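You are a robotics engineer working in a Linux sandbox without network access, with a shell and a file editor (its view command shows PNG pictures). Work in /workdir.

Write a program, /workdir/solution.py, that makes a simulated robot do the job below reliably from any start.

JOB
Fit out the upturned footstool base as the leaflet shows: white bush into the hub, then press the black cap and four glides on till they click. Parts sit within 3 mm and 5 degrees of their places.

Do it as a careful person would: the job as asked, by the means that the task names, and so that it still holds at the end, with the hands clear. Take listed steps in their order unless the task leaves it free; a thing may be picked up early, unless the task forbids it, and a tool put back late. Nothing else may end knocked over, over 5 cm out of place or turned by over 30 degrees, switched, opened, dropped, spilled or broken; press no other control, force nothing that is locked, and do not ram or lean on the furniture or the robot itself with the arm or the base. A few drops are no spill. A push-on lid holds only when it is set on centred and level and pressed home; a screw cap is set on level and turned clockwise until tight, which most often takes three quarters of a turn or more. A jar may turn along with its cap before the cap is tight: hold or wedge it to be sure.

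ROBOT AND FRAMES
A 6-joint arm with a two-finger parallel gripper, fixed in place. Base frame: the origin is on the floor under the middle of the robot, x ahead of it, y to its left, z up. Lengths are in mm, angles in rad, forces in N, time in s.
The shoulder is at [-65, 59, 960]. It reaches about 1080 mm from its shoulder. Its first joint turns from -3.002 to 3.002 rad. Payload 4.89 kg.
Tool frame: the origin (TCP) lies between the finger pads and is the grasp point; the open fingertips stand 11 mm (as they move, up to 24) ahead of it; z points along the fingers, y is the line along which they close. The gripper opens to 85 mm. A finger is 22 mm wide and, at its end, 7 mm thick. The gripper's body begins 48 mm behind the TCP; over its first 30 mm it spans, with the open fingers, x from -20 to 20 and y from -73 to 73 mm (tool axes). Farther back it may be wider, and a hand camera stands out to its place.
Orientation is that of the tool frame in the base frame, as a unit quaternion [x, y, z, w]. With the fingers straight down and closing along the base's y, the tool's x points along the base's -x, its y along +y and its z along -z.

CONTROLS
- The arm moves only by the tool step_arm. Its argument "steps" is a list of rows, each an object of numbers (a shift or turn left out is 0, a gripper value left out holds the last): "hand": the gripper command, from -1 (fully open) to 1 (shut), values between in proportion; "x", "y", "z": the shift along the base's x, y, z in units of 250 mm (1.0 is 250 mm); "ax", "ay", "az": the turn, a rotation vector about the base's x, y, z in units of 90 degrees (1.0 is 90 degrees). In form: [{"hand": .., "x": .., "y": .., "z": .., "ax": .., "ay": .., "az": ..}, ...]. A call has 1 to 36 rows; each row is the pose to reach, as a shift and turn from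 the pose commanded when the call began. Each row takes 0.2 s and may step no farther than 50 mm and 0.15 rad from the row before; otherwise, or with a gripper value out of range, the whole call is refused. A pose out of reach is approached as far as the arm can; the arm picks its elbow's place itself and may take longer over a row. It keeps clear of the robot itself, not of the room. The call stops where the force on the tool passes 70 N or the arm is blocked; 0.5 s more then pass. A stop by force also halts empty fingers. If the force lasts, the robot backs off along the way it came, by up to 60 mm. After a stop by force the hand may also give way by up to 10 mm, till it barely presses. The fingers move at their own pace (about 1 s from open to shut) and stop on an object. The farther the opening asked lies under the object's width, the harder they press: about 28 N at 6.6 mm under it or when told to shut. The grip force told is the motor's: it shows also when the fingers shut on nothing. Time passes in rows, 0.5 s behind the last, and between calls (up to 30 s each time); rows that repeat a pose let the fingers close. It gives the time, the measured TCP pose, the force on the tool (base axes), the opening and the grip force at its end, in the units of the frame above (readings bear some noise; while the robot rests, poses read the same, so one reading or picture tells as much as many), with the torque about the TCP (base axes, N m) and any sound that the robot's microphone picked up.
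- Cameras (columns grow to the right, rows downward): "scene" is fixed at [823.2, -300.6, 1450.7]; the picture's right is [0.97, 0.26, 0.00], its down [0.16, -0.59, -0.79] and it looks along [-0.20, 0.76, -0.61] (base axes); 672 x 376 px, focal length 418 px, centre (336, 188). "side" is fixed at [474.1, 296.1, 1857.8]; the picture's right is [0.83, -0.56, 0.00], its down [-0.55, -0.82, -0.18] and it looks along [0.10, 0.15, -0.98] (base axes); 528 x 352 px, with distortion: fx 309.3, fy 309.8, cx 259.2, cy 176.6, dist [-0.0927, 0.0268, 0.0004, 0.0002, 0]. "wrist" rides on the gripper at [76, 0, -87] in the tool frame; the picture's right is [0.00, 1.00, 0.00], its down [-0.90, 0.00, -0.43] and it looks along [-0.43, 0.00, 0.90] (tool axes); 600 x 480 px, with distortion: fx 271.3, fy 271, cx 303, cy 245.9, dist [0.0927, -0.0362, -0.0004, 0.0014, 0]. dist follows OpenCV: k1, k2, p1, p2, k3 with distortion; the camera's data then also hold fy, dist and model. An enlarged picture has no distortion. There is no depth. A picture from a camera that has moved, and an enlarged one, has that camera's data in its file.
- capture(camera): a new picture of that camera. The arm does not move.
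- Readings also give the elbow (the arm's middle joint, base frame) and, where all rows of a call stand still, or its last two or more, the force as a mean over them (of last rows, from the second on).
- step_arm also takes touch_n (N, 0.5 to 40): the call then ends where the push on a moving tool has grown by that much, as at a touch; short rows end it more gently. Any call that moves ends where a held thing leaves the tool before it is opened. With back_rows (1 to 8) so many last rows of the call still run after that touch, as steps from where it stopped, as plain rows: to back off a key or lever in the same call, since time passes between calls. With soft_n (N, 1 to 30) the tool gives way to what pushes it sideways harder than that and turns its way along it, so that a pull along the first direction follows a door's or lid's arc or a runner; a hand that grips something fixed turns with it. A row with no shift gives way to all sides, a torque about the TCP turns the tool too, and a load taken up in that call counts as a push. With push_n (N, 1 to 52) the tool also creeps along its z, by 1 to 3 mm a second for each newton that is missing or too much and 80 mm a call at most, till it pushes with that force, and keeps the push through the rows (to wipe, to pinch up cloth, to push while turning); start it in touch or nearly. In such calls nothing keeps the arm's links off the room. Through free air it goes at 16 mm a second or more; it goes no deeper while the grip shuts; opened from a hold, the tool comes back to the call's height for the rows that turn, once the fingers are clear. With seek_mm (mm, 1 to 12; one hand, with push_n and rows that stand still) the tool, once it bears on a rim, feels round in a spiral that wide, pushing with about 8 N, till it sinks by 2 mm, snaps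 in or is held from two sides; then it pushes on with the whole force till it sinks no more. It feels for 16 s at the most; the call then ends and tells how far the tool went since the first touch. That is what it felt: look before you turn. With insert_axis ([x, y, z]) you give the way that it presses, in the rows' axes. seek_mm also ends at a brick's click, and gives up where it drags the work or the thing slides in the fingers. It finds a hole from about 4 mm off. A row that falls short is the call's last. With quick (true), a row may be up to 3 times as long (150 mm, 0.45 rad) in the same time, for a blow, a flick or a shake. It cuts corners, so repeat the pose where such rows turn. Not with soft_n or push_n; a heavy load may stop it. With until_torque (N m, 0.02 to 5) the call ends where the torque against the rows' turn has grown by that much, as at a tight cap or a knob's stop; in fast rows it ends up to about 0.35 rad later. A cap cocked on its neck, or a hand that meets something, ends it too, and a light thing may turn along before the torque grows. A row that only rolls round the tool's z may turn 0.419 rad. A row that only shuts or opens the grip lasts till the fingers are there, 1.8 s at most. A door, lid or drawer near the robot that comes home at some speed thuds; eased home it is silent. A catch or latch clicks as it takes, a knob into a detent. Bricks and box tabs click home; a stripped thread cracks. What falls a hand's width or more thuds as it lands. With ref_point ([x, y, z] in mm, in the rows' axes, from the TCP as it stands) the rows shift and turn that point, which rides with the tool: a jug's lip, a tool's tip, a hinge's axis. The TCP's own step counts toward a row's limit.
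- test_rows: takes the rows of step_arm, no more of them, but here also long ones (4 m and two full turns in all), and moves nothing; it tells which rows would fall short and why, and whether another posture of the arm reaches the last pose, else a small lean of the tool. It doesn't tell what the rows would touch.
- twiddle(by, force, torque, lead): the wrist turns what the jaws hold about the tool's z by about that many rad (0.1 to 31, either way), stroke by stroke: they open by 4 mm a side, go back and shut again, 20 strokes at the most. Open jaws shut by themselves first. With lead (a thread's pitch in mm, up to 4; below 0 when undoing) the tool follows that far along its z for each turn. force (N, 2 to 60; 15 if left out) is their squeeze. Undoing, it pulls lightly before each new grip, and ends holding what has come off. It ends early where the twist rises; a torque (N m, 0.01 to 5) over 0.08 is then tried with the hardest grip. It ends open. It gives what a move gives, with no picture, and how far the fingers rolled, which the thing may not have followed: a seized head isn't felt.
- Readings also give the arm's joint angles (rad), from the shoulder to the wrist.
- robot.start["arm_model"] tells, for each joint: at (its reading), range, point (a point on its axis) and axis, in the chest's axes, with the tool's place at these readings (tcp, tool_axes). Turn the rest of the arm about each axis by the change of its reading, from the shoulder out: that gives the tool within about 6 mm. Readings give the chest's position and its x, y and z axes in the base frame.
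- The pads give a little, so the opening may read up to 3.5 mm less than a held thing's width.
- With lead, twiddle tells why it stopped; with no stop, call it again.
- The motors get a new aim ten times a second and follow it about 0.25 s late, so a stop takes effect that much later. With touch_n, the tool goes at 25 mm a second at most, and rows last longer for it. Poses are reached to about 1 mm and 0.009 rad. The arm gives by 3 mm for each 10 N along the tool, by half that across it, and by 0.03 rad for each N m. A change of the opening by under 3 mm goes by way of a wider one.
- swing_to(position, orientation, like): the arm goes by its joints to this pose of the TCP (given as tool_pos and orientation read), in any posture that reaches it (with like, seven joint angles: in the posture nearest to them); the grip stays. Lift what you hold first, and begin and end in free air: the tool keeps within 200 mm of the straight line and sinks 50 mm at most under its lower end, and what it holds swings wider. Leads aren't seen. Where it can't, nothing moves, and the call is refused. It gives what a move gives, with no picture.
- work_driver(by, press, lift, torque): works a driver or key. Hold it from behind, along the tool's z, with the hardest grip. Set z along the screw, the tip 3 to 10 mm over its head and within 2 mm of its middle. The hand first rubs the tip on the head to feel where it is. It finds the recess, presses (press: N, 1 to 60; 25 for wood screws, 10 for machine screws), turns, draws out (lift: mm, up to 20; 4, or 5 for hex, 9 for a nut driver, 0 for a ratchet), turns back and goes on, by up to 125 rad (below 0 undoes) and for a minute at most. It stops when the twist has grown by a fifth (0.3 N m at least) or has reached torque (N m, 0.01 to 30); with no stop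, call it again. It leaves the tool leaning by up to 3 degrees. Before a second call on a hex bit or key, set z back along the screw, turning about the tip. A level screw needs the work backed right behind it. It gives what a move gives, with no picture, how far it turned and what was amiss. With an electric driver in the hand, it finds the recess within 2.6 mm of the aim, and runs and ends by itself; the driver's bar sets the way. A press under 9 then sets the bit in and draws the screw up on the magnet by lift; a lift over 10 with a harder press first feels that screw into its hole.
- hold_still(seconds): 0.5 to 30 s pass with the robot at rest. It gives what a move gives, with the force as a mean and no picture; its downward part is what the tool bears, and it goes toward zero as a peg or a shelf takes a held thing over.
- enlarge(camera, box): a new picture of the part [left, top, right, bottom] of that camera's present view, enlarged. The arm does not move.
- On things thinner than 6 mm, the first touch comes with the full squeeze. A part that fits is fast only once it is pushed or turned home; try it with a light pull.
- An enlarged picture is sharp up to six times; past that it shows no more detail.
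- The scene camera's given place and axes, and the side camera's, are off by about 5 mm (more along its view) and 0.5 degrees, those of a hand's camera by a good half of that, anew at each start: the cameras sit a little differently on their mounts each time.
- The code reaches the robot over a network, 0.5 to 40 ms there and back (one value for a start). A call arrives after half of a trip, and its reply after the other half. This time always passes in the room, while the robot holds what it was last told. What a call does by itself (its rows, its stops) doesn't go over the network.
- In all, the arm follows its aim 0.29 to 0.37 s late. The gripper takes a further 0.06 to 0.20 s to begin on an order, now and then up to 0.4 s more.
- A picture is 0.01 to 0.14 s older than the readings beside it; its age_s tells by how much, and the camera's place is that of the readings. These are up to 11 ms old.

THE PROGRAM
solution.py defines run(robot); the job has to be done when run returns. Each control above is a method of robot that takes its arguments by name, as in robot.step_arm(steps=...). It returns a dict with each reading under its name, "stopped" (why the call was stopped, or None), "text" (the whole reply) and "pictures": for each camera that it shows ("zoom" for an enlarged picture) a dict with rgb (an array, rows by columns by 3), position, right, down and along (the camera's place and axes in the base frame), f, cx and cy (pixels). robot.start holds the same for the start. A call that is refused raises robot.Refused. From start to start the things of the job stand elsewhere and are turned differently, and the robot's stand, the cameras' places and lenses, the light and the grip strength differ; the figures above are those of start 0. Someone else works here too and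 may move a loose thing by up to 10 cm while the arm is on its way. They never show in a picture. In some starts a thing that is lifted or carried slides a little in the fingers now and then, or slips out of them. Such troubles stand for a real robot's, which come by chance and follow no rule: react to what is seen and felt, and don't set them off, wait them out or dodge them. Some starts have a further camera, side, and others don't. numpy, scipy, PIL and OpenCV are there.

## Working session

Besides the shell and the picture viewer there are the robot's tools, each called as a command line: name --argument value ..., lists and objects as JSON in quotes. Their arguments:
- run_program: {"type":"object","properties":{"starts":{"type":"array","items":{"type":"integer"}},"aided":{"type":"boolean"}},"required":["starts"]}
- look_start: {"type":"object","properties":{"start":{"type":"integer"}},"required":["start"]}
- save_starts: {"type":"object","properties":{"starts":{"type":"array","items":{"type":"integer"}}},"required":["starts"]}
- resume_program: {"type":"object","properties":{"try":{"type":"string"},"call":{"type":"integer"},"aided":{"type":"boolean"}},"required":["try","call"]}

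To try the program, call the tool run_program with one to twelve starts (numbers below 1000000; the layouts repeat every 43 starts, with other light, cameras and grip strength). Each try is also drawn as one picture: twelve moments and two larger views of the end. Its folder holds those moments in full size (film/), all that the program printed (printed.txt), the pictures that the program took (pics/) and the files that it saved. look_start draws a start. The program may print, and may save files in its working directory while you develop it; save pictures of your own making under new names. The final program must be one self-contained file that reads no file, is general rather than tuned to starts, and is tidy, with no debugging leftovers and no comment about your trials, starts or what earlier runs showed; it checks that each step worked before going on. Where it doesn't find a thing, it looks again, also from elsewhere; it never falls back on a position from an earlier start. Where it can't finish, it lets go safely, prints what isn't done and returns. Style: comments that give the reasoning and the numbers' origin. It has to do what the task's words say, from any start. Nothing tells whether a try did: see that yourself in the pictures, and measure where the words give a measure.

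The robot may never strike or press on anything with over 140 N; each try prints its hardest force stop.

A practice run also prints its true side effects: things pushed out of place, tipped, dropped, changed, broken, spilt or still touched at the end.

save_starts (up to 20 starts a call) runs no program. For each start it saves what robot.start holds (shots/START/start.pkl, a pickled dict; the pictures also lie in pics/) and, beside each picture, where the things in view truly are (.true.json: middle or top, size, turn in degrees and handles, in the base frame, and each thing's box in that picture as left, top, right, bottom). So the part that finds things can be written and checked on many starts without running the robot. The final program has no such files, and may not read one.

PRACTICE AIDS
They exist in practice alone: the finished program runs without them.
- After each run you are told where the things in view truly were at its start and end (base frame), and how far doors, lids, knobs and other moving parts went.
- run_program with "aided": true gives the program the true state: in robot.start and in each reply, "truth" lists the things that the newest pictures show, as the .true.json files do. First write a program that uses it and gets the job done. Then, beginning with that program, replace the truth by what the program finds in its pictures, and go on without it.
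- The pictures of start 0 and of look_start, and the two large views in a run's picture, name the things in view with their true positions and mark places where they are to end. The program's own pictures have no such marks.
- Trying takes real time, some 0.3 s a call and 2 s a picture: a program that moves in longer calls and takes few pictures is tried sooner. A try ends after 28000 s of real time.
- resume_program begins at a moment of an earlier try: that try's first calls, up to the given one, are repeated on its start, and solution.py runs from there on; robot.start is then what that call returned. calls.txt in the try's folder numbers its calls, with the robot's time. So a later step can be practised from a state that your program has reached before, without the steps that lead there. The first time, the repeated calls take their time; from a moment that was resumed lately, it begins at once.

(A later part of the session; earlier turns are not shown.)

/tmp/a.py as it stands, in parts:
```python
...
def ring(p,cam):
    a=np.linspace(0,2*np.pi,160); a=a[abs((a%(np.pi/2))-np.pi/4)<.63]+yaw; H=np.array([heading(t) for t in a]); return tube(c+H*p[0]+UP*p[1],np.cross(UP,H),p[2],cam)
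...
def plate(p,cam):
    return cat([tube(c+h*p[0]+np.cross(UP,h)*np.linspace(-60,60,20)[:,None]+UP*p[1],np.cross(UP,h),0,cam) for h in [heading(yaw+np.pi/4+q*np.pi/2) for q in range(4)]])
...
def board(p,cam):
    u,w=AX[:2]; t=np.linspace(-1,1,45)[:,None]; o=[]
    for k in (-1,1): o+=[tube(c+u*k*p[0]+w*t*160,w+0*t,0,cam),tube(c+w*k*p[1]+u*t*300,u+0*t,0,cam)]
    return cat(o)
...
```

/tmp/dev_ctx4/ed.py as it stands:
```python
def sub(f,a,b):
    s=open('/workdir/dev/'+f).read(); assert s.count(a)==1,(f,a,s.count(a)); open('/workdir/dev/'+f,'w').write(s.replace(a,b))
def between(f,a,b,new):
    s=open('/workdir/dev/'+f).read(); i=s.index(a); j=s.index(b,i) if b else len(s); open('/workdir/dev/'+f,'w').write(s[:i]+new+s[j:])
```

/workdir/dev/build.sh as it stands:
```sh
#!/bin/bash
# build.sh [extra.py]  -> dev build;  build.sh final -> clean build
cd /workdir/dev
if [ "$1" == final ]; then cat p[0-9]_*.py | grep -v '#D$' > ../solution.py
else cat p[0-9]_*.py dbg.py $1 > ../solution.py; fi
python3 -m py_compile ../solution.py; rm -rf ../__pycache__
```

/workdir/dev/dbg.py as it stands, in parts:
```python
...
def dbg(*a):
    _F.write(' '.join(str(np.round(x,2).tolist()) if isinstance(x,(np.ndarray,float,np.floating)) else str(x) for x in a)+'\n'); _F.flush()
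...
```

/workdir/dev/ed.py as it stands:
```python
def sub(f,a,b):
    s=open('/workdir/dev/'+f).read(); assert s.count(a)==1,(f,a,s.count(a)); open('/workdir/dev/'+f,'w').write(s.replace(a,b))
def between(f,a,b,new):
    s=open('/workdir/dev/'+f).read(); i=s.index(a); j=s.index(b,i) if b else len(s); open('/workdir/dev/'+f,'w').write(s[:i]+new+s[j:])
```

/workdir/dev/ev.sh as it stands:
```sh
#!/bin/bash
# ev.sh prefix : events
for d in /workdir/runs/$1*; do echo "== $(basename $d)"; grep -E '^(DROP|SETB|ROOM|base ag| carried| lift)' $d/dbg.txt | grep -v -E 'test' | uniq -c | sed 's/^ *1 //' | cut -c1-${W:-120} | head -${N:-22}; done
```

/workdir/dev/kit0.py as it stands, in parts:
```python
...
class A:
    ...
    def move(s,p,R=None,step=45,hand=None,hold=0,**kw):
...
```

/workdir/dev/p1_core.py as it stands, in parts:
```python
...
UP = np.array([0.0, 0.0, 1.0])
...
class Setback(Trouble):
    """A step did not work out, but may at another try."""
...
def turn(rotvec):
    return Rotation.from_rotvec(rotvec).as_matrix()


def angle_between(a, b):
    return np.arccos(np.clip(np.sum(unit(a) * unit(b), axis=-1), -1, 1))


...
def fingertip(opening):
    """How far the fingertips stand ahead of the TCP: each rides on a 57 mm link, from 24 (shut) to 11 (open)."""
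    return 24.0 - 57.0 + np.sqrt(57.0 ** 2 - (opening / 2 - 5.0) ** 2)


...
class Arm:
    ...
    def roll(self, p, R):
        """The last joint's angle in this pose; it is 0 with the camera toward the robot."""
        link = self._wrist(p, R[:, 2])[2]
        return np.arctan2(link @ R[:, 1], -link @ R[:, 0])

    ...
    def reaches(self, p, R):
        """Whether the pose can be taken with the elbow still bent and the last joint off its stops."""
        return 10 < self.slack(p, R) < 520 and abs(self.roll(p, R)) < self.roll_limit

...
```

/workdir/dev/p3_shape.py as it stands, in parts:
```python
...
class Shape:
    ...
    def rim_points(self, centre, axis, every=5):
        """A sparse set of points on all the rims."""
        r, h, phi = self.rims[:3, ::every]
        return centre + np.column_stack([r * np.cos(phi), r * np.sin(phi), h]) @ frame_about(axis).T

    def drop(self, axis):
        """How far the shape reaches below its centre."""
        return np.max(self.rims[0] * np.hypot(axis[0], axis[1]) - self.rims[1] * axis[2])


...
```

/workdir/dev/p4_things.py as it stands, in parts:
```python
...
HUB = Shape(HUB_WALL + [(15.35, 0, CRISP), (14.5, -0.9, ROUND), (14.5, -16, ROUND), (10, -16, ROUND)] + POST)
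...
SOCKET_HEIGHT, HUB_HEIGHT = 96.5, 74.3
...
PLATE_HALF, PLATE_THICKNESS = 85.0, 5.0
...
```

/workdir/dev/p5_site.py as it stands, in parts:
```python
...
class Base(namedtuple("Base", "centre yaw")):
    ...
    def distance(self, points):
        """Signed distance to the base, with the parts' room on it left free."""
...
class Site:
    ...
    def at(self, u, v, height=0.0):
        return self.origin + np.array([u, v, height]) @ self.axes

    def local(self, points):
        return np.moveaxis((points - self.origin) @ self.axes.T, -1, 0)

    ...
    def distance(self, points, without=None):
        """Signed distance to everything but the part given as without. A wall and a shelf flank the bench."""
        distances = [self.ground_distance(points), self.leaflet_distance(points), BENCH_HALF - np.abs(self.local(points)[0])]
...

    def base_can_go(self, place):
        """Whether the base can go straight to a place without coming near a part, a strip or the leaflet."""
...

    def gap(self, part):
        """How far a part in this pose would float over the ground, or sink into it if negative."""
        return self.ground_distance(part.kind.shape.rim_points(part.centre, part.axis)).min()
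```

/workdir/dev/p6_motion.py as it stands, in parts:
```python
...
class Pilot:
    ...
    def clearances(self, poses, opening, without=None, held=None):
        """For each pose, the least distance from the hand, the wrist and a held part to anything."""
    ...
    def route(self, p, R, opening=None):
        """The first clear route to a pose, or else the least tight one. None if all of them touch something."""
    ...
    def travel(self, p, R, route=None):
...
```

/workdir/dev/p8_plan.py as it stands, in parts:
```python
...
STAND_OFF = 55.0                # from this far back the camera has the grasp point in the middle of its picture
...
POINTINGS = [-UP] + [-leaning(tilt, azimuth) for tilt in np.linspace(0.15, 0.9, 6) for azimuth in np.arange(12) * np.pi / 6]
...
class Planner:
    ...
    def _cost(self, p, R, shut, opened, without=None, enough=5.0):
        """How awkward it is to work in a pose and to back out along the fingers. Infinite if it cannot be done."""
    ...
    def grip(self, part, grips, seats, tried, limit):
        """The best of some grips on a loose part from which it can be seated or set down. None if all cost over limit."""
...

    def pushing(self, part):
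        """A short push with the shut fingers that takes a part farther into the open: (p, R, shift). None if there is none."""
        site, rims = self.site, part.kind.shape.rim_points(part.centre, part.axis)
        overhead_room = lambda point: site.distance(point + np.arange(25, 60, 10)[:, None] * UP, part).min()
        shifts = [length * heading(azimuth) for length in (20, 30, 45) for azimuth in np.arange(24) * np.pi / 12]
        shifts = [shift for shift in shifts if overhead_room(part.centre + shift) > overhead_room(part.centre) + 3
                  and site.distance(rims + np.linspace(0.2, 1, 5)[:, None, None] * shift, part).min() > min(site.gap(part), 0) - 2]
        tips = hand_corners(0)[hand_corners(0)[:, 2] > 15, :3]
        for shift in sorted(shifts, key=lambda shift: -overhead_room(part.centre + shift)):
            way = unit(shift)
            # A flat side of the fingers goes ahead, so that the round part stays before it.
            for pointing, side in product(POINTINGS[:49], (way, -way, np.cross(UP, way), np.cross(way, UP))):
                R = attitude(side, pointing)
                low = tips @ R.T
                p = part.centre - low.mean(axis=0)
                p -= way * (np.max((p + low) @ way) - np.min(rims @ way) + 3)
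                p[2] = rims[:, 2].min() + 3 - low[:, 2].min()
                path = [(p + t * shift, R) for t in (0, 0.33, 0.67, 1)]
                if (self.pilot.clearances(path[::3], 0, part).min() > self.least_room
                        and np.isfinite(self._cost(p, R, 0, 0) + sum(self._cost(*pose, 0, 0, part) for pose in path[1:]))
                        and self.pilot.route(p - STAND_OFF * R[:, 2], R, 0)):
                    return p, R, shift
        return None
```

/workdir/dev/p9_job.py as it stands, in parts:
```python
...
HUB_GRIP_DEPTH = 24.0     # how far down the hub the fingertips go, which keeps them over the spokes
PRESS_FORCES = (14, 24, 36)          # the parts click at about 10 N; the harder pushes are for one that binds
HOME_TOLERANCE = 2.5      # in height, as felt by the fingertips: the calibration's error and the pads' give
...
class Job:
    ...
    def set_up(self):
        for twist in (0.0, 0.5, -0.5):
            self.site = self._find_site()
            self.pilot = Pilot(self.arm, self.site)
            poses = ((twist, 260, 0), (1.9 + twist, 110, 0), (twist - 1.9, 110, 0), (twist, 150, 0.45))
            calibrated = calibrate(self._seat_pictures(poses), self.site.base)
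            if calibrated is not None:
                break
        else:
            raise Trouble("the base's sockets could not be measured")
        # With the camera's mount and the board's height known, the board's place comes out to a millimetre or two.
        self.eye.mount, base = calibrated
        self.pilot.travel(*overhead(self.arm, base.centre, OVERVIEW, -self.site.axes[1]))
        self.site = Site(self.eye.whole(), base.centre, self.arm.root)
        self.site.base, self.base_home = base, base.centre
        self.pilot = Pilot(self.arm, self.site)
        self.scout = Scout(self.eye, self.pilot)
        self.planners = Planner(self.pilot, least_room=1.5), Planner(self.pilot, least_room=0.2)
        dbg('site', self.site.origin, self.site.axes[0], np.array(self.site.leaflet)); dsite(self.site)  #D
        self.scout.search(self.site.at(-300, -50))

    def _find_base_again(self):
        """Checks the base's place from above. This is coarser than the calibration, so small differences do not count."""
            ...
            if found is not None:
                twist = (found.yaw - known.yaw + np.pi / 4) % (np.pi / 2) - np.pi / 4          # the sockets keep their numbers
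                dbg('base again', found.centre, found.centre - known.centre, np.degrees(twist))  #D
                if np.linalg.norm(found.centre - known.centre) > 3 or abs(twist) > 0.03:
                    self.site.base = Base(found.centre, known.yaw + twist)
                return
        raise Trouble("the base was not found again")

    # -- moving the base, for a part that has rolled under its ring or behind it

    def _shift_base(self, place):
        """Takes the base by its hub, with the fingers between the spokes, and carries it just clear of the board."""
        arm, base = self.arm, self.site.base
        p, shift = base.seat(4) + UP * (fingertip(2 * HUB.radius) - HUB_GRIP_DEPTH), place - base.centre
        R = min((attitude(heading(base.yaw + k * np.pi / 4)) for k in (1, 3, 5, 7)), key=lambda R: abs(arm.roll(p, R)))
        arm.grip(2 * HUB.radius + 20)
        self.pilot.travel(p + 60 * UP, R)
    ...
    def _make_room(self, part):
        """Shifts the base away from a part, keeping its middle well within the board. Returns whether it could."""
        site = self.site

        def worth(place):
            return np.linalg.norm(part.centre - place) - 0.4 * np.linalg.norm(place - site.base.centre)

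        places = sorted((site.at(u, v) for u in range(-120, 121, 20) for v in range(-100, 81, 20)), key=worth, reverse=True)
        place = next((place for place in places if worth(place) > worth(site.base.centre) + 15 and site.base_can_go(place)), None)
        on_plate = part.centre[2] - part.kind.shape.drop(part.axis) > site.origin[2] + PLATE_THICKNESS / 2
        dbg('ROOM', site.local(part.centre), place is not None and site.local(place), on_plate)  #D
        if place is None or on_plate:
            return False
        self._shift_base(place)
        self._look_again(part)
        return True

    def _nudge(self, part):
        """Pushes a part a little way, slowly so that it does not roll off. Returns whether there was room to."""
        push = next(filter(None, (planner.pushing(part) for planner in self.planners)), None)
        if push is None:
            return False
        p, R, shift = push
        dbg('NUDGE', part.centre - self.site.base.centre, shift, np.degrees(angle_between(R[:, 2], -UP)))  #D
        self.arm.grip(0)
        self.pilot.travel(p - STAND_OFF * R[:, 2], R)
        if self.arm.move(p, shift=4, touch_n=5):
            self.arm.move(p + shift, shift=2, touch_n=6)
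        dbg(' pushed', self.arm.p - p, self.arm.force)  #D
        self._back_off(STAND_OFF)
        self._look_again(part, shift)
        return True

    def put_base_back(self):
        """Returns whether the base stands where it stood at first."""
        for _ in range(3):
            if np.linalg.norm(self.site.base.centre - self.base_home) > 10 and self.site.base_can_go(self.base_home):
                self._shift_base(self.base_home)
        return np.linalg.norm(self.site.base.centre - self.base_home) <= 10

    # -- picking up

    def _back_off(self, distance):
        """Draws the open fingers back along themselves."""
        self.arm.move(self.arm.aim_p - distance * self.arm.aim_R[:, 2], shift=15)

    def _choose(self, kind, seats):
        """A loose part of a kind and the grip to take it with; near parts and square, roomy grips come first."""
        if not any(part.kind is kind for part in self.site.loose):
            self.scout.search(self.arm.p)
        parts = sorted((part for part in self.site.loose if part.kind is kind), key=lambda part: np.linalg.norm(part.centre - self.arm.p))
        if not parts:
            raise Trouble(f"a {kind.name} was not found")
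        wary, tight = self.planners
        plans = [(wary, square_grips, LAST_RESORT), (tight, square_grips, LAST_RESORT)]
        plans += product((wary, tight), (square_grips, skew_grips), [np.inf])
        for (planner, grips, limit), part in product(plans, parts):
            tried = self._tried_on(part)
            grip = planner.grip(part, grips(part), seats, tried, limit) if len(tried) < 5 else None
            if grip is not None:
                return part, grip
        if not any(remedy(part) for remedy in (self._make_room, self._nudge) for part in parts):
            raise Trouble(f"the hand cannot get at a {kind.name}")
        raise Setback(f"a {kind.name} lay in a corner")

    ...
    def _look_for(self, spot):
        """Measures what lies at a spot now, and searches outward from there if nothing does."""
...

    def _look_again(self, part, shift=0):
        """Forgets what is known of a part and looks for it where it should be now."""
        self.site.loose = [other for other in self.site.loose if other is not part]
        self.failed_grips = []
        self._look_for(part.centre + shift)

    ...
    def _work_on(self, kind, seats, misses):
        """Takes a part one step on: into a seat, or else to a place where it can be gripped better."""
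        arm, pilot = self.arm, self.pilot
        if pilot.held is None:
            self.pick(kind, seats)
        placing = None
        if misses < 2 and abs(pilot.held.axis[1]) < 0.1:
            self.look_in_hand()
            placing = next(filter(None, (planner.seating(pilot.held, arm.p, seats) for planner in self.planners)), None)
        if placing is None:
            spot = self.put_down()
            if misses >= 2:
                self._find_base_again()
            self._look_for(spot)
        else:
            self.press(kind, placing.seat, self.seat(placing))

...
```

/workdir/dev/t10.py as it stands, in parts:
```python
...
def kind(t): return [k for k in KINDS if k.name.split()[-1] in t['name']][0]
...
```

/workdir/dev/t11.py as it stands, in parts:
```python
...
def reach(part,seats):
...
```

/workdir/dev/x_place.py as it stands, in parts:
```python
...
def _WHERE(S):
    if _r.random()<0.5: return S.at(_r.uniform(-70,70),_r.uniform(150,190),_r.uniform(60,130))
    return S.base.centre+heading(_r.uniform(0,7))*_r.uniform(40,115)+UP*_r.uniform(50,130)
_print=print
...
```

```bash
cd /workdir/dev; python3 - <<'E'
from ed import *
between('p8_plan.py','    def pushing(',None,'''    def dragging(self, part):
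        """How the shut fingertips can rest on a part and draw it into the open: (p, R, shift). None if they cannot."""
        site, rims = self.site, part.kind.shape.rim_points(part.centre, part.axis)
        top = rims[rims[:, 2] > rims[:, 2].max() - 0.7]
        contacts = np.concatenate([top.mean(axis=0, keepdims=True), top])

        def headroom(shift):
            """How open it is over the place that a shift takes the part to."""
            return site.distance(part.centre + shift + np.arange(25, 80, 10)[:, None] * UP, part).min()

        def free_way(shift):
            way = rims + np.linspace(0.2, 1, 5)[:, None, None] * shift
            return site.distance(way, part).min() > min(site.gap(part), 0) - 2

        shifts = [length * heading(azimuth) for length in (15, 25, 35, 50) for azimuth in np.arange(16) * np.pi / 8]
        shifts = sorted((shift for shift in shifts if headroom(shift) > headroom(0) + 3 and free_way(shift)), key=headroom)
        poses = [(contact - R[:, 2] * fingertip(0), R) for pointing in POINTINGS[:25] for contact in contacts
                 for R in (attitude(heading(yaw), pointing) for yaw in np.arange(16) * np.pi / 8)]
        poses = [pose for pose, room in zip(poses, self.pilot.clearances(poses, 0, part)) if room >= self.least_room]
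        for shift, (p, R) in product(shifts[::-1], poses):
            if (all(np.isfinite(self._cost(p + t * shift, R, 0, 0, part)) for t in (1, 0, 0.5))
                    and self.pilot.route(p - STAND_OFF * R[:, 2], R, 0)):
                return p, R, shift
        return None
''')
between('p9_job.py','    def _nudge(','    def put_base_back','''    def _drag(self, part):
        """Draws a part a little way under the fingertips, whose rubber grips better than the plate. False if it cannot."""
        plan = next(filter(None, (planner.dragging(part) for planner in self.planners)), None)
        if plan is None:
            return False
        arm, (p, R, shift) = self.arm, plan
        dbg('DRAG', part.centre - self.site.base.centre, np.degrees(angle_between(part.axis, UP)), shift, np.degrees(angle_between(R[:, 2], -UP)))  #D
        arm.grip(0)
        self.pilot.travel(p - STAND_OFF * R[:, 2], R)
        arm.move(p + 3 * R[:, 2], shift=3, touch_n=2)
        dbg(' touched', arm.p - p, arm.force)  #D
        arm.move(arm.aim_p + shift, shift=2, push_n=3)
        dbg(' dragged', arm.p - p, arm.force, str(arm.reply['stopped'])[:50])  #D
        self._back_off(STAND_OFF)
        self._look_again(part, shift)
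        return True

''')
sub('p9_job.py','self._make_room, self._nudge','self._make_room, self._drag')
E
sed -i 's/\.pushing(/.dragging(/g' t11.py
(timeout 570 python3 t11.py 1 plate 021_start14 24 > /tmp/o1 2>&1 &  timeout 570 python3 t11.py 2 plate 021_start14 24 > /tmp/o2 2>&1; wait); cat /tmp/o1; echo; cat /tmp/o2
```

```text
bush 101 14 0 sq- 14 | k cap 68 35 180 sq 3 | glide 91 0 0 NONE 37 | bush 79 29 69 push25:skew r85 23 | k cap 94 13 0 push35:sq- r94 33 | glide 40 28 180 push35:sq r73 18 | bush 62 42 180 sq 4 | k cap 80 1 0 NONE 26 | glide 90 26 0 skew 15 | bush 94 23 180 push50:skew- r88 36 | k cap 83 42 90 sq 1 | glide 78 39 57 sq 2 | bush 91 36 180 sq- 18 | k cap 67 10 0 push35:None r90 41 | glide 76 21 180 push50:sq r89 15 | bush 65 40 0 sq 1 | k cap 73 41 180 sq 2 | glide 57 26 57 skew 5 | bush 65 41 69 sq 4 | k cap 103 2 0 sq- 9 | glide 83 40 57 sq 2 | bush 94 27 180 push35:sq r89 22 | k cap 83 10 180 push35:None r95 55 | glide 44 30 57 push25:skew r65 14 | 
bush 78 35 0 sq 2 | k cap 81 42 90 skew 7 | glide 108 9 180 push50:sq r88 27 | bush 77 37 69 sq 2 | k cap 48 40 0 sq 4 | glide 94 33 180 sq- 21 | bush 82 23 0 skew 6 | k cap 90 43 90 sq 2 | glide 90 12 180 push35:sq r90 16 | bush 90 28 0 skew 7 | k cap 52 29 90 push35:skew r86 19 | glide 88 11 180 push35:sq r88 25 | bush 72 24 180 push50:None r88 37 | k cap 52 29 90 push35:sq r86 14 | glide 72 16 0 skew 5 | bush 121 2 0 sq 2 | k cap 73 3 0 NONE 21 | glide 77 20 57 push50:skew r90 33 | bush 97 20 0 skew- 23 | k cap 100 10 90 push49:sq r82 14 | glide 97 20 0 skew 15 | bush 114 20 180 sq 2 | k cap 74 44 0 sq 1 | glide 68 23 0 skew 7 | 
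```

```bash
cd /workdir/dev; python3 - <<'E'
from ed import *
between('p8_plan.py','    def dragging(',None,'''    def dragging(self, part):
        """How the shut fingertips can rest on a part on the base's plate and draw it to the roomiest place there.

        That place is halfway between two spokes and between hub and ring. Returns (p, R, shift), or None.
        """
        site, rims = self.site, part.kind.shape.rim_points(part.centre, part.axis)
        places = [site.base.centre + 68 * heading(site.base.yaw + k * np.pi / 4) for k in (1, 3, 5, 7)]
        whole_way = min(((place - part.centre) * [1, 1, 0] for place in places), key=np.linalg.norm)
        top = rims[rims[:, 2] > rims[:, 2].max() - 0.7]
        poses = [(contact - R[:, 2] * fingertip(0), R) for pointing in POINTINGS[:25] for contact in [top.mean(axis=0), *top]
                 for R in (attitude(heading(yaw), pointing) for yaw in np.arange(16) * np.pi / 8)]
        poses = [pose for pose, room in zip(poses, self.pilot.clearances(poses, 0, part)) if room >= self.least_room]
        for shift, (p, R) in product((whole_way, 0.5 * whole_way), poses):
            if (all(np.isfinite(self._cost(p + t * shift, R, 0, 0, part)) for t in (1, 0, 0.5))
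                    and self.pilot.route(p - STAND_OFF * R[:, 2], R, 0)):
                return p, R, shift
        return None
''')
sub('p9_job.py','''        if not any(remedy(part) for remedy in (self._make_room, self._drag) for part in parts):''','''        if not any(self._drag(part) if self.site.on_plate(part) else self._make_room(part) for part in parts):''')
sub('p9_job.py','''        on_plate = part.centre[2] - part.kind.shape.drop(part.axis) > site.origin[2] + PLATE_THICKNESS / 2
        dbg('ROOM', site.local(part.centre), place is not None and site.local(place), on_plate)  #D
        if place is None or on_plate:''','''        dbg('ROOM', site.local(part.centre), place is not None and site.local(place))  #D
        if place is None:''')
sub('p5_site.py','''    def gap(self, part):''','''    def on_plate(self, part):
        """Whether a part lies on the base's plate, and would go along with the base."""
        x, y, _ = np.abs((part.centre - self.base.centre) @ turn(UP * self.base.yaw))
        return (x + y) / np.sqrt(2) < PLATE_HALF - 3

    def gap(self, part):''')
sub('x_place.py','''    if _r.random()<0.5: return S.at(_r.uniform(-70,70),_r.uniform(150,190),_r.uniform(60,130))
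    return S.base.centre+heading(_r.uniform(0,7))*_r.uniform(40,115)+UP*_r.uniform(50,130)''','''    return S.base.centre+heading(S.base.yaw+_r.randrange(4)*np.pi/2+_r.choice([-1,1])*_r.uniform(.25,.5))*_r.uniform(50,95)+UP*_r.uniform(25,60)''')
E
sed -i 's/ROOM|base ag/ROOM|DRAG| touched| dragged|base ag/' ev.sh
./build.sh x_place.py; rm -f ../runs/*/v*.pkl
```

```text
(no output)
```

run_program --starts '[7,12,18,19]' --aided true

```text
start 7: the program ran to its end; ended at 1087 s after 696 calls; force stops 0; side effects: none; picture: runs/024_start7/film.png
truly, at the start (base frame, mm): white hub bush middle [564.0, 559.0, 763.0], turned 161.0 degrees; black post cap middle [891.0, 291.0, 758.0], turned -35.0 degrees; grey foot glide middle [480.0, 433.0, 762.0], turned 139.0 degrees; grey foot glide middle [518.0, 619.0, 762.0], turned -176.0 degrees; grey foot glide middle [739.0, 117.0, 762.0], turned -169.0 degrees; grey foot glide middle [956.0, 283.0, 762.0], turned 140.0 degrees
truly, at the end (base frame, mm): white hub bush middle [700.0, 374.0, 822.0], turned -34.0 degrees; black post cap middle [700.0, 375.0, 841.0], turned 105.0 degrees; grey foot glide middle [563.0, 375.0, 847.0], turned -55.0 degrees; grey foot glide middle [700.0, 512.0, 847.0], turned 170.0 degrees; grey foot glide middle [700.0, 238.0, 847.0], turned -155.0 degrees; grey foot glide middle [837.0, 375.0, 847.0], turned 147.0 degrees; footstool base middle [700.0, 375.0, 799.0], turned -45.0 degrees; footstool job board middle [700.0, 375.0, 753.0], turned -45.0 degrees
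The bush, the cap and the four glides are fitted.

start 12: the program ran to its end; ended at 1049 s after 665 calls; force stops 0; side effects: none; picture: runs/024_start12/film.png
truly, at the start (base frame, mm): white hub bush middle [617.0, 645.0, 763.0], turned -155.0 degrees; black post cap middle [776.0, 270.0, 758.0], turned -139.0 degrees; grey foot glide middle [442.0, 381.0, 751.0], turned -129.0 degrees; grey foot glide middle [380.0, 484.0, 762.0], turned 75.0 degrees; grey foot glide middle [856.0, 330.0, 762.0], turned -75.0 degrees; grey foot glide middle [896.0, 292.0, 762.0], turned 0.0 degrees
truly, at the end (base frame, mm): white hub bush middle [665.0, 410.0, 822.0], turned 45.0 degrees; black post cap middle [665.0, 410.0, 841.0], turned 25.0 degrees; grey foot glide middle [528.0, 410.0, 847.0], turned -126.0 degrees; grey foot glide middle [665.0, 547.0, 847.0], turned 62.0 degrees; grey foot glide middle [665.0, 273.0, 847.0], turned 20.0 degrees; grey foot glide middle [802.0, 410.0, 847.0], turned 16.0 degrees; footstool base middle [665.0, 410.0, 799.0], turned -45.0 degrees; footstool job board middle [665.0, 410.0, 753.0], turned -45.0 degrees
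The bush, the cap and the four glides are fitted.

start 18: the program ran to its end; ended at 2235 s after 962 calls; force stops 0; side effects: none; picture: runs/024_start18/film.png
truly, at the start (base frame, mm): white hub bush middle [552.0, 627.0, 763.0], turned 137.0 degrees; black post cap middle [758.0, 311.0, 758.0], turned 83.0 degrees; grey foot glide middle [501.0, 710.0, 762.0], turned -109.0 degrees; grey foot glide middle [573.0, 677.0, 762.0], turned -151.0 degrees; grey foot glide middle [878.0, 239.0, 751.0], turned -105.0 degrees; grey foot glide middle [897.0, 312.0, 762.0], turned -103.0 degrees
truly, at the end (base frame, mm): white hub bush middle [700.0, 516.0, 822.0], turned -97.0 degrees; black post cap middle [700.0, 516.0, 841.0], turned -180.0 degrees; grey foot glide middle [700.0, 653.0, 847.0], turned -136.0 degrees; grey foot glide middle [563.0, 516.0, 847.0], turned 132.0 degrees; grey foot glide middle [837.0, 516.0, 847.0], turned 164.0 degrees; grey foot glide middle [700.0, 379.0, 847.0], turned -90.0 degrees; footstool base middle [700.0, 516.0, 799.0], turned -45.0 degrees; footstool leaflet middle [987.0, 697.0, 873.0], turned -33.0 degrees; footstool job board middle [700.0, 516.0, 753.0], turned -45.0 degrees
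The bush, the cap and the four glides are fitted.

start 19: the program ran to its end; ended at 922 s after 550 calls; force stops 0; side effects: none; picture: runs/024_start19/film.png
truly, at the start (base frame, mm): white hub bush middle [413.0, 587.0, 763.0], turned -132.0 degrees; black post cap middle [812.0, 386.0, 758.0], turned 103.0 degrees; grey foot glide middle [329.0, 629.0, 762.0], turned -67.0 degrees; grey foot glide middle [544.0, 783.0, 762.0], turned 147.0 degrees; grey foot glide middle [861.0, 434.0, 762.0], turned 170.0 degrees; grey foot glide middle [938.0, 418.0, 762.0], turned -20.0 degrees
truly, at the end (base frame, mm): white hub bush middle [630.0, 516.0, 822.0], turned -51.0 degrees; black post cap middle [629.0, 516.0, 841.0], turned 166.0 degrees; grey foot glide middle [492.0, 516.0, 847.0], turned -77.0 degrees; grey foot glide middle [629.0, 653.0, 847.0], turned 140.0 degrees; grey foot glide middle [629.0, 379.0, 847.0], turned 107.0 degrees; grey foot glide middle [766.0, 516.0, 847.0], turned -14.0 degrees; footstool base middle [629.0, 516.0, 799.0], turned -45.0 degrees; footstool job board middle [629.0, 516.0, 753.0], turned -45.0 degrees
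The bush, the cap and the four glides are fitted.
```

```bash
cd /workdir; N=24 dev/ev.sh 024
```

```text
== 024_start12
DROP white bush from [32, -82, 59] to [([32, -82, 17], 0)]
DROP black cap from [-55, -19, 54] to [([-54, -20, 12], 0)]
DRAG [-51.52, 24.18, 12.0] 0.0 [3.31, 23.78, -0.0] 0.0
 touched [-0.41, -0.28, -0.26] [0.5, -1.1, 1.0]
 dragged [3.59, 23.52, 0.84] [0.3, -2.3, 5.4] None
SETBACK a black cap lay in a corner
DRAG [-51.22, 26.29, 12.0] 0.0 [3.0, 21.66, -0.0] 0.0
 touched [-0.42, 0.2, -0.46] [-0.1, 0.2, 1.2]
 dragged [2.18, 21.0, 0.34] [-0.1, -1.7, 3.6] None
SETBACK a black cap lay in a corner
DROP glide from [26, 75, 60] to [([28, 70, 18], 95)]
SETBACK the glide has swung in the fingers
      2 SETBACK the glide does not sit squarely in the fingers
base again [664.87, 411.58, 751.38] [0.0, 1.5, 0.0] -0.15
      2 SETBACK the arm was stopped on its way (stopped in row 3: the held thing left the tool; the commanded pose is no
== 024_start18
DROP white bush from [25, 68, 52] to [([26, 67, 17], 0)]
DROP black cap from [26, -62, 52] to [([27, -63, 12], 0)]
DRAG [-25.26, -63.19, 12.0] 0.0 [-22.9, 15.19, -0.0] 0.0
 touched [0.04, -0.03, -0.46] [0.9, -0.3, 0.3]
 dragged [-22.76, 15.17, -7.76] [-0.1, 0.3, 0.6] None
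SETBACK a black cap lay in a corner
DRAG [-24.89, -63.91, 12.0] 0.0 [-23.27, 15.91, -0.0] 0.0
 touched [-0.63, 1.09, -0.46] [1.0, 0.3, 0.5]
 dragged [-23.93, 16.69, -12.26] [0.3, 0.2, 0.0] None
SETBACK a black cap lay in a corner
DRAG [-25.74, -63.82, 12.0] 0.0 [-22.42, 15.82, -0.0] 0.0
 touched [-0.48, -0.9, -0.46] [1.0, 0.2, 0.3]
 dragged [-22.48, 15.2, -9.86] [0.6, -0.4, -0.5] None
SETBACK a black cap lay in a corner
DRAG [-26.51, -63.5, 12.0] 0.0 [-21.65, 15.49, -0.0] 0.0
 touched [-0.61, 0.47, -0.46] [-0.5, -0.4, 0.4]
 dragged [-21.71, 15.87, -10.46] [1.1, 0.2, 1.4] None
SETBACK a black cap lay in a corner
DRAG [-26.41, -63.51, 12.0] 0.0 [-21.75, 15.5, -0.0] 0.0
 touched [-0.51, 1.18, -0.36] [0.0, -1.6, 0.2]
 dragged [-22.51, 16.18, -10.06] [0.1, 0.5, -0.4] None
SETBACK a black cap lay in a corner
DRAG [-26.54, -63.46, 12.0] 0.0 [-21.62, 15.45, -0.0] 0.0
 touched [-0.08, 0.33, -0.26] [-0.1, 1.0, -0.4]
== 024_start19
DROP white bush from [32, 74, 54] to [([34, 70, 16], 0)]
 lift [-5.6, 2.66, 21.1] 7.9 [-1.7, 0.3, 5.9] stopped in row 7: the held thing left the tool; the commande
SETBACK the white bush was not gripped
DRAG [67.03, 34.25, 22.22] 69.5 [-18.89, 13.77, -0.0] 0.0
 touched [1.19, -0.75, -2.41] [-0.8, 0.4, 0.5]
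 dragged [-18.21, 12.95, -2.11] [-0.8, 0.0, 1.0] None
SETBACK a white bush lay in a corner
DROP black cap from [-49, -19, 60] to [([-72, 15, 11], 180)]
DROP glide from [-60, 27, 56] to [([-62, 27, 15], 0)]
== 024_start7
DROP white bush from [-20, -59, 46] to [([-17, -58, 17], 0)]
DROP black cap from [51, -21, 59] to [([82, 7, 12], 180)]
DROP glide from [28, 48, 57] to [([-2, 74, 18], 95)]
```

```bash
cd /workdir/dev; grep -v -E '^(spots| swung| insp|PRINT| pre| down)' ../runs/024_start12/dbg.txt | grep -B5 -A14 'has swung' | cut -c1-150; python3 - <<'E'
from ed import *
between('p8_plan.py','\n    def dragging(',None,'')
between('p9_job.py','    # -- moving the base','    # -- picking up','''    # -- moving the base, for a part that has rolled where the hand has no room

    def _carry_base(self, way):
        """Takes the base by its hub and carries it, just clear of the board, through poses (place, rotation).

        Returns False, with nothing moved, if that is out of the arm's reach.
        """
        arm, base = self.arm, self.site.base
        hold = UP * (HUB_HEIGHT - HUB_GRIP_DEPTH + fingertip(2 * HUB.radius))
        p = base.centre + hold
        between_spokes = [attitude(heading(base.yaw + k * np.pi / 4)) for k in (1, 3, 5, 7)]
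        for R in sorted(between_spokes, key=lambda R: abs(arm.roll(p, R))):
            poses = [(place + Q @ hold + BASE_LIFT * UP, Q @ R) for place, Q in [(base.centre, np.eye(3))] + way]
            if all(arm.reaches(*pose) for pose in poses + [(p + 50 * UP, R)]):
                break
        else:
            return False
        arm.grip(2 * HUB.radius + 20)
        self.pilot.travel(p + 50 * UP, R)
        if arm.move(p, shift=5, touch_n=6):
            arm.grip(2 * HUB.radius - 12)
            passed = poses[:1] if arm.move(*poses[0], shift=2) else []
            for pose in poses[1:] if passed else ():
                if not (arm.holding and arm.move(*pose, shift=8, touch_n=10)):
                    dbg(' carried stop', len(passed), arm.force, arm.width, str(arm.reply['stopped'])[:50])  #D
                    for earlier in passed[::-1] if arm.holding else ():          # it has met something: the same way back
                        arm.move(*earlier, shift=8)
                    break
                passed.append(pose)
            if arm.holding:
                arm.move([*arm.aim_p[:2], p[2] - 1], shift=2)
            self.site.base = base._replace(centre=base.centre + (arm.p - p) * [1, 1, 0])
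            arm.grip(2 * HUB.radius + 20)
        self._back_off(50)
        self._find_base_again()
        return True

    def _make_room(self, part):
        """Shifts the base away from a part, keeping its middle well within the board. Returns whether it could."""
        site = self.site

        def worth(place):
            return np.linalg.norm(part.centre - place) - 0.4 * np.linalg.norm(place - site.base.centre)

        for place in sorted((site.at(u, v) for u in range(-120, 121, 20) for v in range(-100, 81, 20)), key=worth, reverse=True):
            if worth(place) > worth(site.base.centre) + 15 and site.base_can_go(place) and self._carry_base([(place, np.eye(3))]):
                dbg('ROOM', site.local(part.centre), site.local(place))  #D
                self._look_again(part, part.centre)
                return True
        return False

    def _tip_off(self, part):
        """Tips a part off the base's plate onto the board, and stands the base where it was. Returns whether it could."""
        site, base = self.site, self.site.base
        edge = max((base.yaw + k * np.pi / 4 for k in (1, 3, 5, 7)), key=lambda azimuth: heading(azimuth) @ part.centre)
        back = np.arctan2(site.axes[1][1], site.axes[1][0])
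        # The part is to go sideways or a little to the back, where it cannot roll off the bench.
        for azimuth in back + np.radians([70, -70, 90, -90, 110, -110]):
            side, twist = heading(azimuth), turn(UP * (azimuth - edge))
            # 60 mm out, the part lands beyond the sweep of the plate's corners. It begins to slide at about 35 degrees.
            pivot = base.centre + (60 + PLATE_HALF) * side
            tilts = [turn(np.cross(UP, side) * tilt) for tilt in np.radians(np.linspace(0, 44, 12))]
            out = [(base.centre, twist)] + [(pivot - tilt @ side * PLATE_HALF, tilt @ twist) for tilt in tilts]
            in_the_way = [other for other in site.loose if not site.on_plate(other)
                          and min(np.linalg.norm(other.centre - place) for place, _ in out[:2]) < 140]
            if not in_the_way and self._carry_base(out + out[::-1] + [(base.centre, np.eye(3))]):
                dbg('TIP', part.centre - base.centre, np.degrees(angle_between(part.axis, UP)), np.degrees(azimuth - back))  #D
                self._look_again(part, pivot + 15 * side + 10 * UP)
                return True
        return False

    def put_base_back(self):
        """Returns whether the base stands as it stood at first."""
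        def in_place():
            return np.linalg.norm(self.site.base.centre - home.centre) < 10 and abs(self.site.base.yaw - home.yaw) < 0.1

        home = self.base_home
        for _ in range(3):
            if not in_place() and self.site.base_can_go(home.centre):
                self._carry_base([(home.centre, turn(UP * (home.yaw - self.site.base.yaw)))])
        return in_place()

''')
sub('p9_job.py','max((base.yaw + k * np.pi / 4 for k in (1, 3, 5, 7)), key=lambda azimuth: heading(azimuth) @ part.centre)','max(base.yaw + np.pi / 4 * np.array([1, 3, 5, 7]), key=lambda azimuth: heading(azimuth) @ (part.centre - base.centre))')
sub('p9_job.py','self.site.base, self.base_home = base, base.centre','self.site.base = self.base_home = base')
sub('p9_job.py','self._drag(part) if','self._tip_off(part) if')
sub('p9_job.py','''    def _look_again(self, part, shift=0):
        """Forgets what is known of a part and looks for it where it should be now."""''','''    def _look_again(self, part, spot):
        """Forgets what is known of a part, and looks for it at the spot where it should be now."""''')
sub('p9_job.py','self._look_for(part.centre + shift)','self._look_for(spot)')
sub('p9_job.py','''PRESS_FORCES =''','''BASE_LIFT = 13.0          # the base weighs 17 N, under which the arm and the pads give by about half of this
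PRESS_FORCES =''')
E
sed -i 's/ROOM|DRAG| touched| dragged|base ag/ROOM|TIP|base ag/' ev.sh
python3 - <<'E'
s=open('/workdir/dev/x_place.py').read()
s+='''
_ch=Job._choose
def _nch(self,kind,seats):
    for part in self.site.loose:
        if part.kind is kind and self.site.on_plate(part) and self._tip_off(part): 
            dbg('DROP now',[(np.round(self.site.local(x.centre)).tolist(),round(np.degrees(angle_between(x.axis,UP)))) for x in self.site.loose if x.kind is kind][-1:]); raise Setback('test tip')
    return _ch(self,kind,seats)
Job._choose=_nch
'''
open('/workdir/dev/x_tip.py','w').write(s)
E
./build.sh x_tip.py; rm -f ../runs/*/v*.pkl
```

```text
 grip 24.2 [0.03, 0.15, 0.25] 27.9
 hand 110 0.7 moved [-0.26, 0.97, -0.45] 0.0 tilt 57.74 TRUE glide d=[0.1, -0.4, 0.5] tilt 58
 seat 111 3 0.93 [-0.53, 0.12, 0.0]
 hand 112 0.65 moved [-12.5, 0.13, -4.55] 58.94 tilt 58.94 TRUE glide d=[-9.3, 14.0, 8.6] tilt 7
 hand 113 0.69 moved [7.55, 0.0, 3.16] 62.07 tilt 62.07 TRUE glide d=[-4.5, 6.8, -8.3] tilt 65
SETBACK the glide has swung in the fingers
 hand 114 0.79 moved [1.93, -0.65, -2.4] 0.0 tilt 62.07 TRUE glide d=[-3.8, 7.0, -5.2] tilt 65
PUT [330.43, 614.64, 751.73] tilt 62.0 lean 36.51
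   both
   both glide [338.53, 618.39, 751.3] 175.1 0.49 -1.5 TRUE glide d=[-4.5, 1.4, 1.3] tilt 57
   both glide [338.64, 619.63, 749.61] 17.91 0.68 57.0 TRUE glide d=[-4.4, 2.6, -0.4] tilt 57
PICK glide [338.64, 619.63, 751.11] tilt 17.91 lean 17.91 cam -0.31 held [0.0, 0.0, 21.71] [0.0, 0.0, -1.0] 40.9
 at True [0.32, -0.06, -0.14] [0.3, 1.2, -0.2] None
 grip 15.8 [-1.24, -0.58, 4.53] 27.7
 hand 122 0.57 moved [2.37, 1.79, 3.99] 64.04 tilt 46.13 TRUE glide d=[-6.4, -1.4, 2.6] tilt 77
SETBACK the glide does not sit squarely in the fingers
 hand 123 0.35 moved [5.11, 5.57, 3.01] 31.32 tilt 49.22 TRUE glide d=[-10.8, -3.4, 2.6] tilt 77
SETBACK the glide does not sit squarely in the fingers
PUT [514.23, 629.38, 762.38] tilt 0.0 lean 0.0
base again [664.87, 411.58, 751.38] [0.0, 1.5, 0.0] -0.15
```

run_program --starts '[18,21,23]' --aided true

```text
start 18: the program ran to its end; ended at 1215 s after 785 calls; force stops 0; side effects: none; picture: runs/025_start18/film.png
truly, at the start (base frame, mm): white hub bush middle [552.0, 627.0, 763.0], turned 137.0 degrees; black post cap middle [758.0, 311.0, 758.0], turned 83.0 degrees; grey foot glide middle [501.0, 710.0, 762.0], turned -109.0 degrees; grey foot glide middle [573.0, 677.0, 762.0], turned -151.0 degrees; grey foot glide middle [878.0, 239.0, 751.0], turned -105.0 degrees; grey foot glide middle [897.0, 312.0, 762.0], turned -103.0 degrees
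truly, at the end (base frame, mm): white hub bush middle [701.0, 514.0, 822.0], turned 115.0 degrees; black post cap middle [700.0, 515.0, 842.0], turned -157.0 degrees; grey foot glide middle [701.0, 652.0, 847.0], turned -129.0 degrees; grey foot glide middle [838.0, 514.0, 847.0], turned -10.0 degrees; grey foot glide middle [564.0, 515.0, 847.0], turned -78.0 degrees; grey foot glide middle [700.0, 378.0, 847.0], turned -86.0 degrees; footstool base middle [701.0, 515.0, 799.0], turned -45.0 degrees; footstool leaflet middle [987.0, 697.0, 873.0], turned -33.0 degrees; footstool job board middle [700.0, 516.0, 753.0], turned -45.0 degrees
The bush, the cap and the four glides are fitted.

start 21: the program ran to its end; ended at 1412 s after 904 calls; force stops 0; side effects: none; picture: runs/025_start21/film.png
truly, at the start (base frame, mm): white hub bush middle [550.0, 505.0, 763.0], turned 83.0 degrees; black post cap middle [788.0, 206.0, 758.0], turned -119.0 degrees; grey foot glide middle [393.0, 526.0, 751.0], turned -90.0 degrees; grey foot glide middle [349.0, 452.0, 762.0], turned 0.0 degrees; grey foot glide middle [751.0, -6.0, 762.0], turned -37.0 degrees; grey foot glide middle [671.0, 86.0, 762.0], turned 12.0 degrees; footstool base middle [594.0, 269.0, 799.0], turned -45.0 degrees; footstool job board middle [594.0, 269.0, 753.0], turned -45.0 degrees
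truly, at the end (base frame, mm): white hub bush middle [593.0, 268.0, 822.0], turned -149.0 degrees; black post cap middle [593.0, 268.0, 841.0], turned 36.0 degrees; grey foot glide middle [592.0, 405.0, 847.0], turned -104.0 degrees; grey foot glide middle [456.0, 267.0, 847.0], turned -30.0 degrees; grey foot glide middle [594.0, 131.0, 847.0], turned -24.0 degrees; grey foot glide middle [730.0, 269.0, 847.0], turned 54.0 degrees; footstool base middle [593.0, 268.0, 799.0], turned -45.0 degrees; footstool job board middle [594.0, 269.0, 753.0], turned -45.0 degrees; footstool leaflet middle [813.0, 508.0, 873.0], turned -54.0 degrees
The bush, the cap and the four glides are fitted.

start 23: the program ran to its end; ended at 891 s after 612 calls; force stops 0; side effects: none; picture: runs/025_start23/film.png
truly, at the start (base frame, mm): white hub bush middle [452.0, 349.0, 763.0], turned -169.0 degrees; black post cap middle [939.0, 226.0, 758.0], turned -161.0 degrees; grey foot glide middle [665.0, 552.0, 762.0], turned 87.0 degrees; grey foot glide middle [613.0, 479.0, 762.0], turned -107.0 degrees; grey foot glide middle [838.0, -8.0, 751.0], turned -37.0 degrees; grey foot glide middle [924.0, 138.0, 762.0], turned -78.0 degrees; footstool base middle [700.0, 304.0, 799.0], turned -45.0 degrees; footstool job board middle [700.0, 304.0, 753.0], turned -45.0 degrees
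truly, at the end (base frame, mm): white hub bush middle [701.0, 304.0, 822.0], turned -75.0 degrees; black post cap middle [701.0, 304.0, 841.0], turned 30.0 degrees; grey foot glide middle [564.0, 304.0, 847.0], turned 30.0 degrees; grey foot glide middle [701.0, 441.0, 847.0], turned -95.0 degrees; grey foot glide middle [701.0, 167.0, 847.0], turned -23.0 degrees; grey foot glide middle [838.0, 304.0, 847.0], turned -67.0 degrees; footstool base middle [701.0, 304.0, 799.0], turned -45.0 degrees; footstool job board middle [700.0, 304.0, 753.0], turned -45.0 degrees
The bush, the cap and the four glides are fitted.
```

```bash
cd /workdir; N=24 dev/ev.sh 025
```

```text
== 025_start18
DROP white bush from [-64, 20, 55] to [([-64, 20, 17], 0)]
DROP black cap from [-25, 46, 58] to [([9, 55, 12], 180)]
      2 SETBACK the black cap did not go in
base again [700.28, 516.36, 751.12] [0.0, 0.0, 0.0] -0.83
DROP glide from [26, 60, 57] to [([2, 55, 15], 57)]
== 025_start21
DROP white bush from [-26, -65, 52] to [([-26, -134, 12], 180)]
base again [691.6, 281.1, 751.07] [0.0, 0.0, 0.0] -0.07
ROOM [-23.98, -132.77, 12.0] [60.0, 80.0, 0.0]
SETBACK a white bush lay in a corner
SETBACK the white bush was not gripped
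base again [593.8, 268.4, 751.07] [0.0, 0.0, 0.0] -0.07
DROP black cap from [58, -20, 53] to [([57, -20, 12], 0)]
base again [593.0, 267.6, 751.07] [-1.5, 0.0, 0.0] -0.07
TIP [26.37, -54.96, 12.0] 0.0 70.0
SETBACK a black cap lay in a corner
SETBACK the glide is not where it was
DROP glide from [57, -17, 56] to [([36, -14, 16], 180)]
base again [593.2, 267.6, 751.07] [0.0, 0.0, 0.0] 0.93
TIP [15.32, -36.36, 16.0] 180.0 70.0
SETBACK a glide lay in a corner
SETBACK the glide is not where it was
== 025_start23
DROP white bush from [-65, -25, 55] to [([-44, 1, 22], 70)]
base again [701.8, 305.5, 751.13] [1.5, 1.5, 0.0] -0.09
TIP [-30.08, 31.93, 22.24] 70.74 90.0
SETBACK a white bush lay in a corner
DROP black cap from [-35, 60, 59] to [([2, 71, 12], 180)]
SETBACK the glide is not where it was
DROP glide from [51, 23, 59] to [([46, 10, 18], 95)]
```

```bash
cd /workdir; ls; ls dev; wc -l dev/p*.py; cat dev/build.sh; df -h . | tail -1
```

```text
dev
mont.py
pics
runs
shots
solution.py
start0
tl.py
ba.py
build.sh
collect.py
dbg.py
dims.py
dims2.py
ed.py
ev.sh
kit0.py
lib.py
m1.py
meas.py
old_p4_tail.py
p1_core.py
p2_view.py
p3_shape.py
p4_things.py
p5_site.py
p6_motion.py
p7_find.py
p8_plan.py
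p9_job.py
sb.sh
t1.py
t10.py
t11.py
t12.py
t2.py
t3.py
t4.py
t5.py
t6.py
t7.py
t8.py
t9.py
x_drop.py
x_lift.py
x_off.py
x_place.py
x_resume.py
x_tilt.py
x_tip.py
   223 dev/p1_core.py
   100 dev/p2_view.py
   200 dev/p3_shape.py
    51 dev/p4_things.py
   185 dev/p5_site.py
   171 dev/p6_motion.py
   205 dev/p7_find.py
   258 dev/p8_plan.py
   455 dev/p9_job.py
  1848 total
#!/bin/bash
# build.sh [extra.py]  -> dev build;  build.sh final -> clean build
cd /workdir/dev
if [ "$1" == final ]; then cat p[0-9]_*.py | grep -v '#D$' > ../solution.py
else cat p[0-9]_*.py dbg.py $1 > ../solution.py; fi
python3 -m py_compile ../solution.py; rm -rf ../__pycache__
/dev/vda        252G  2.2G   79G   3% /
```

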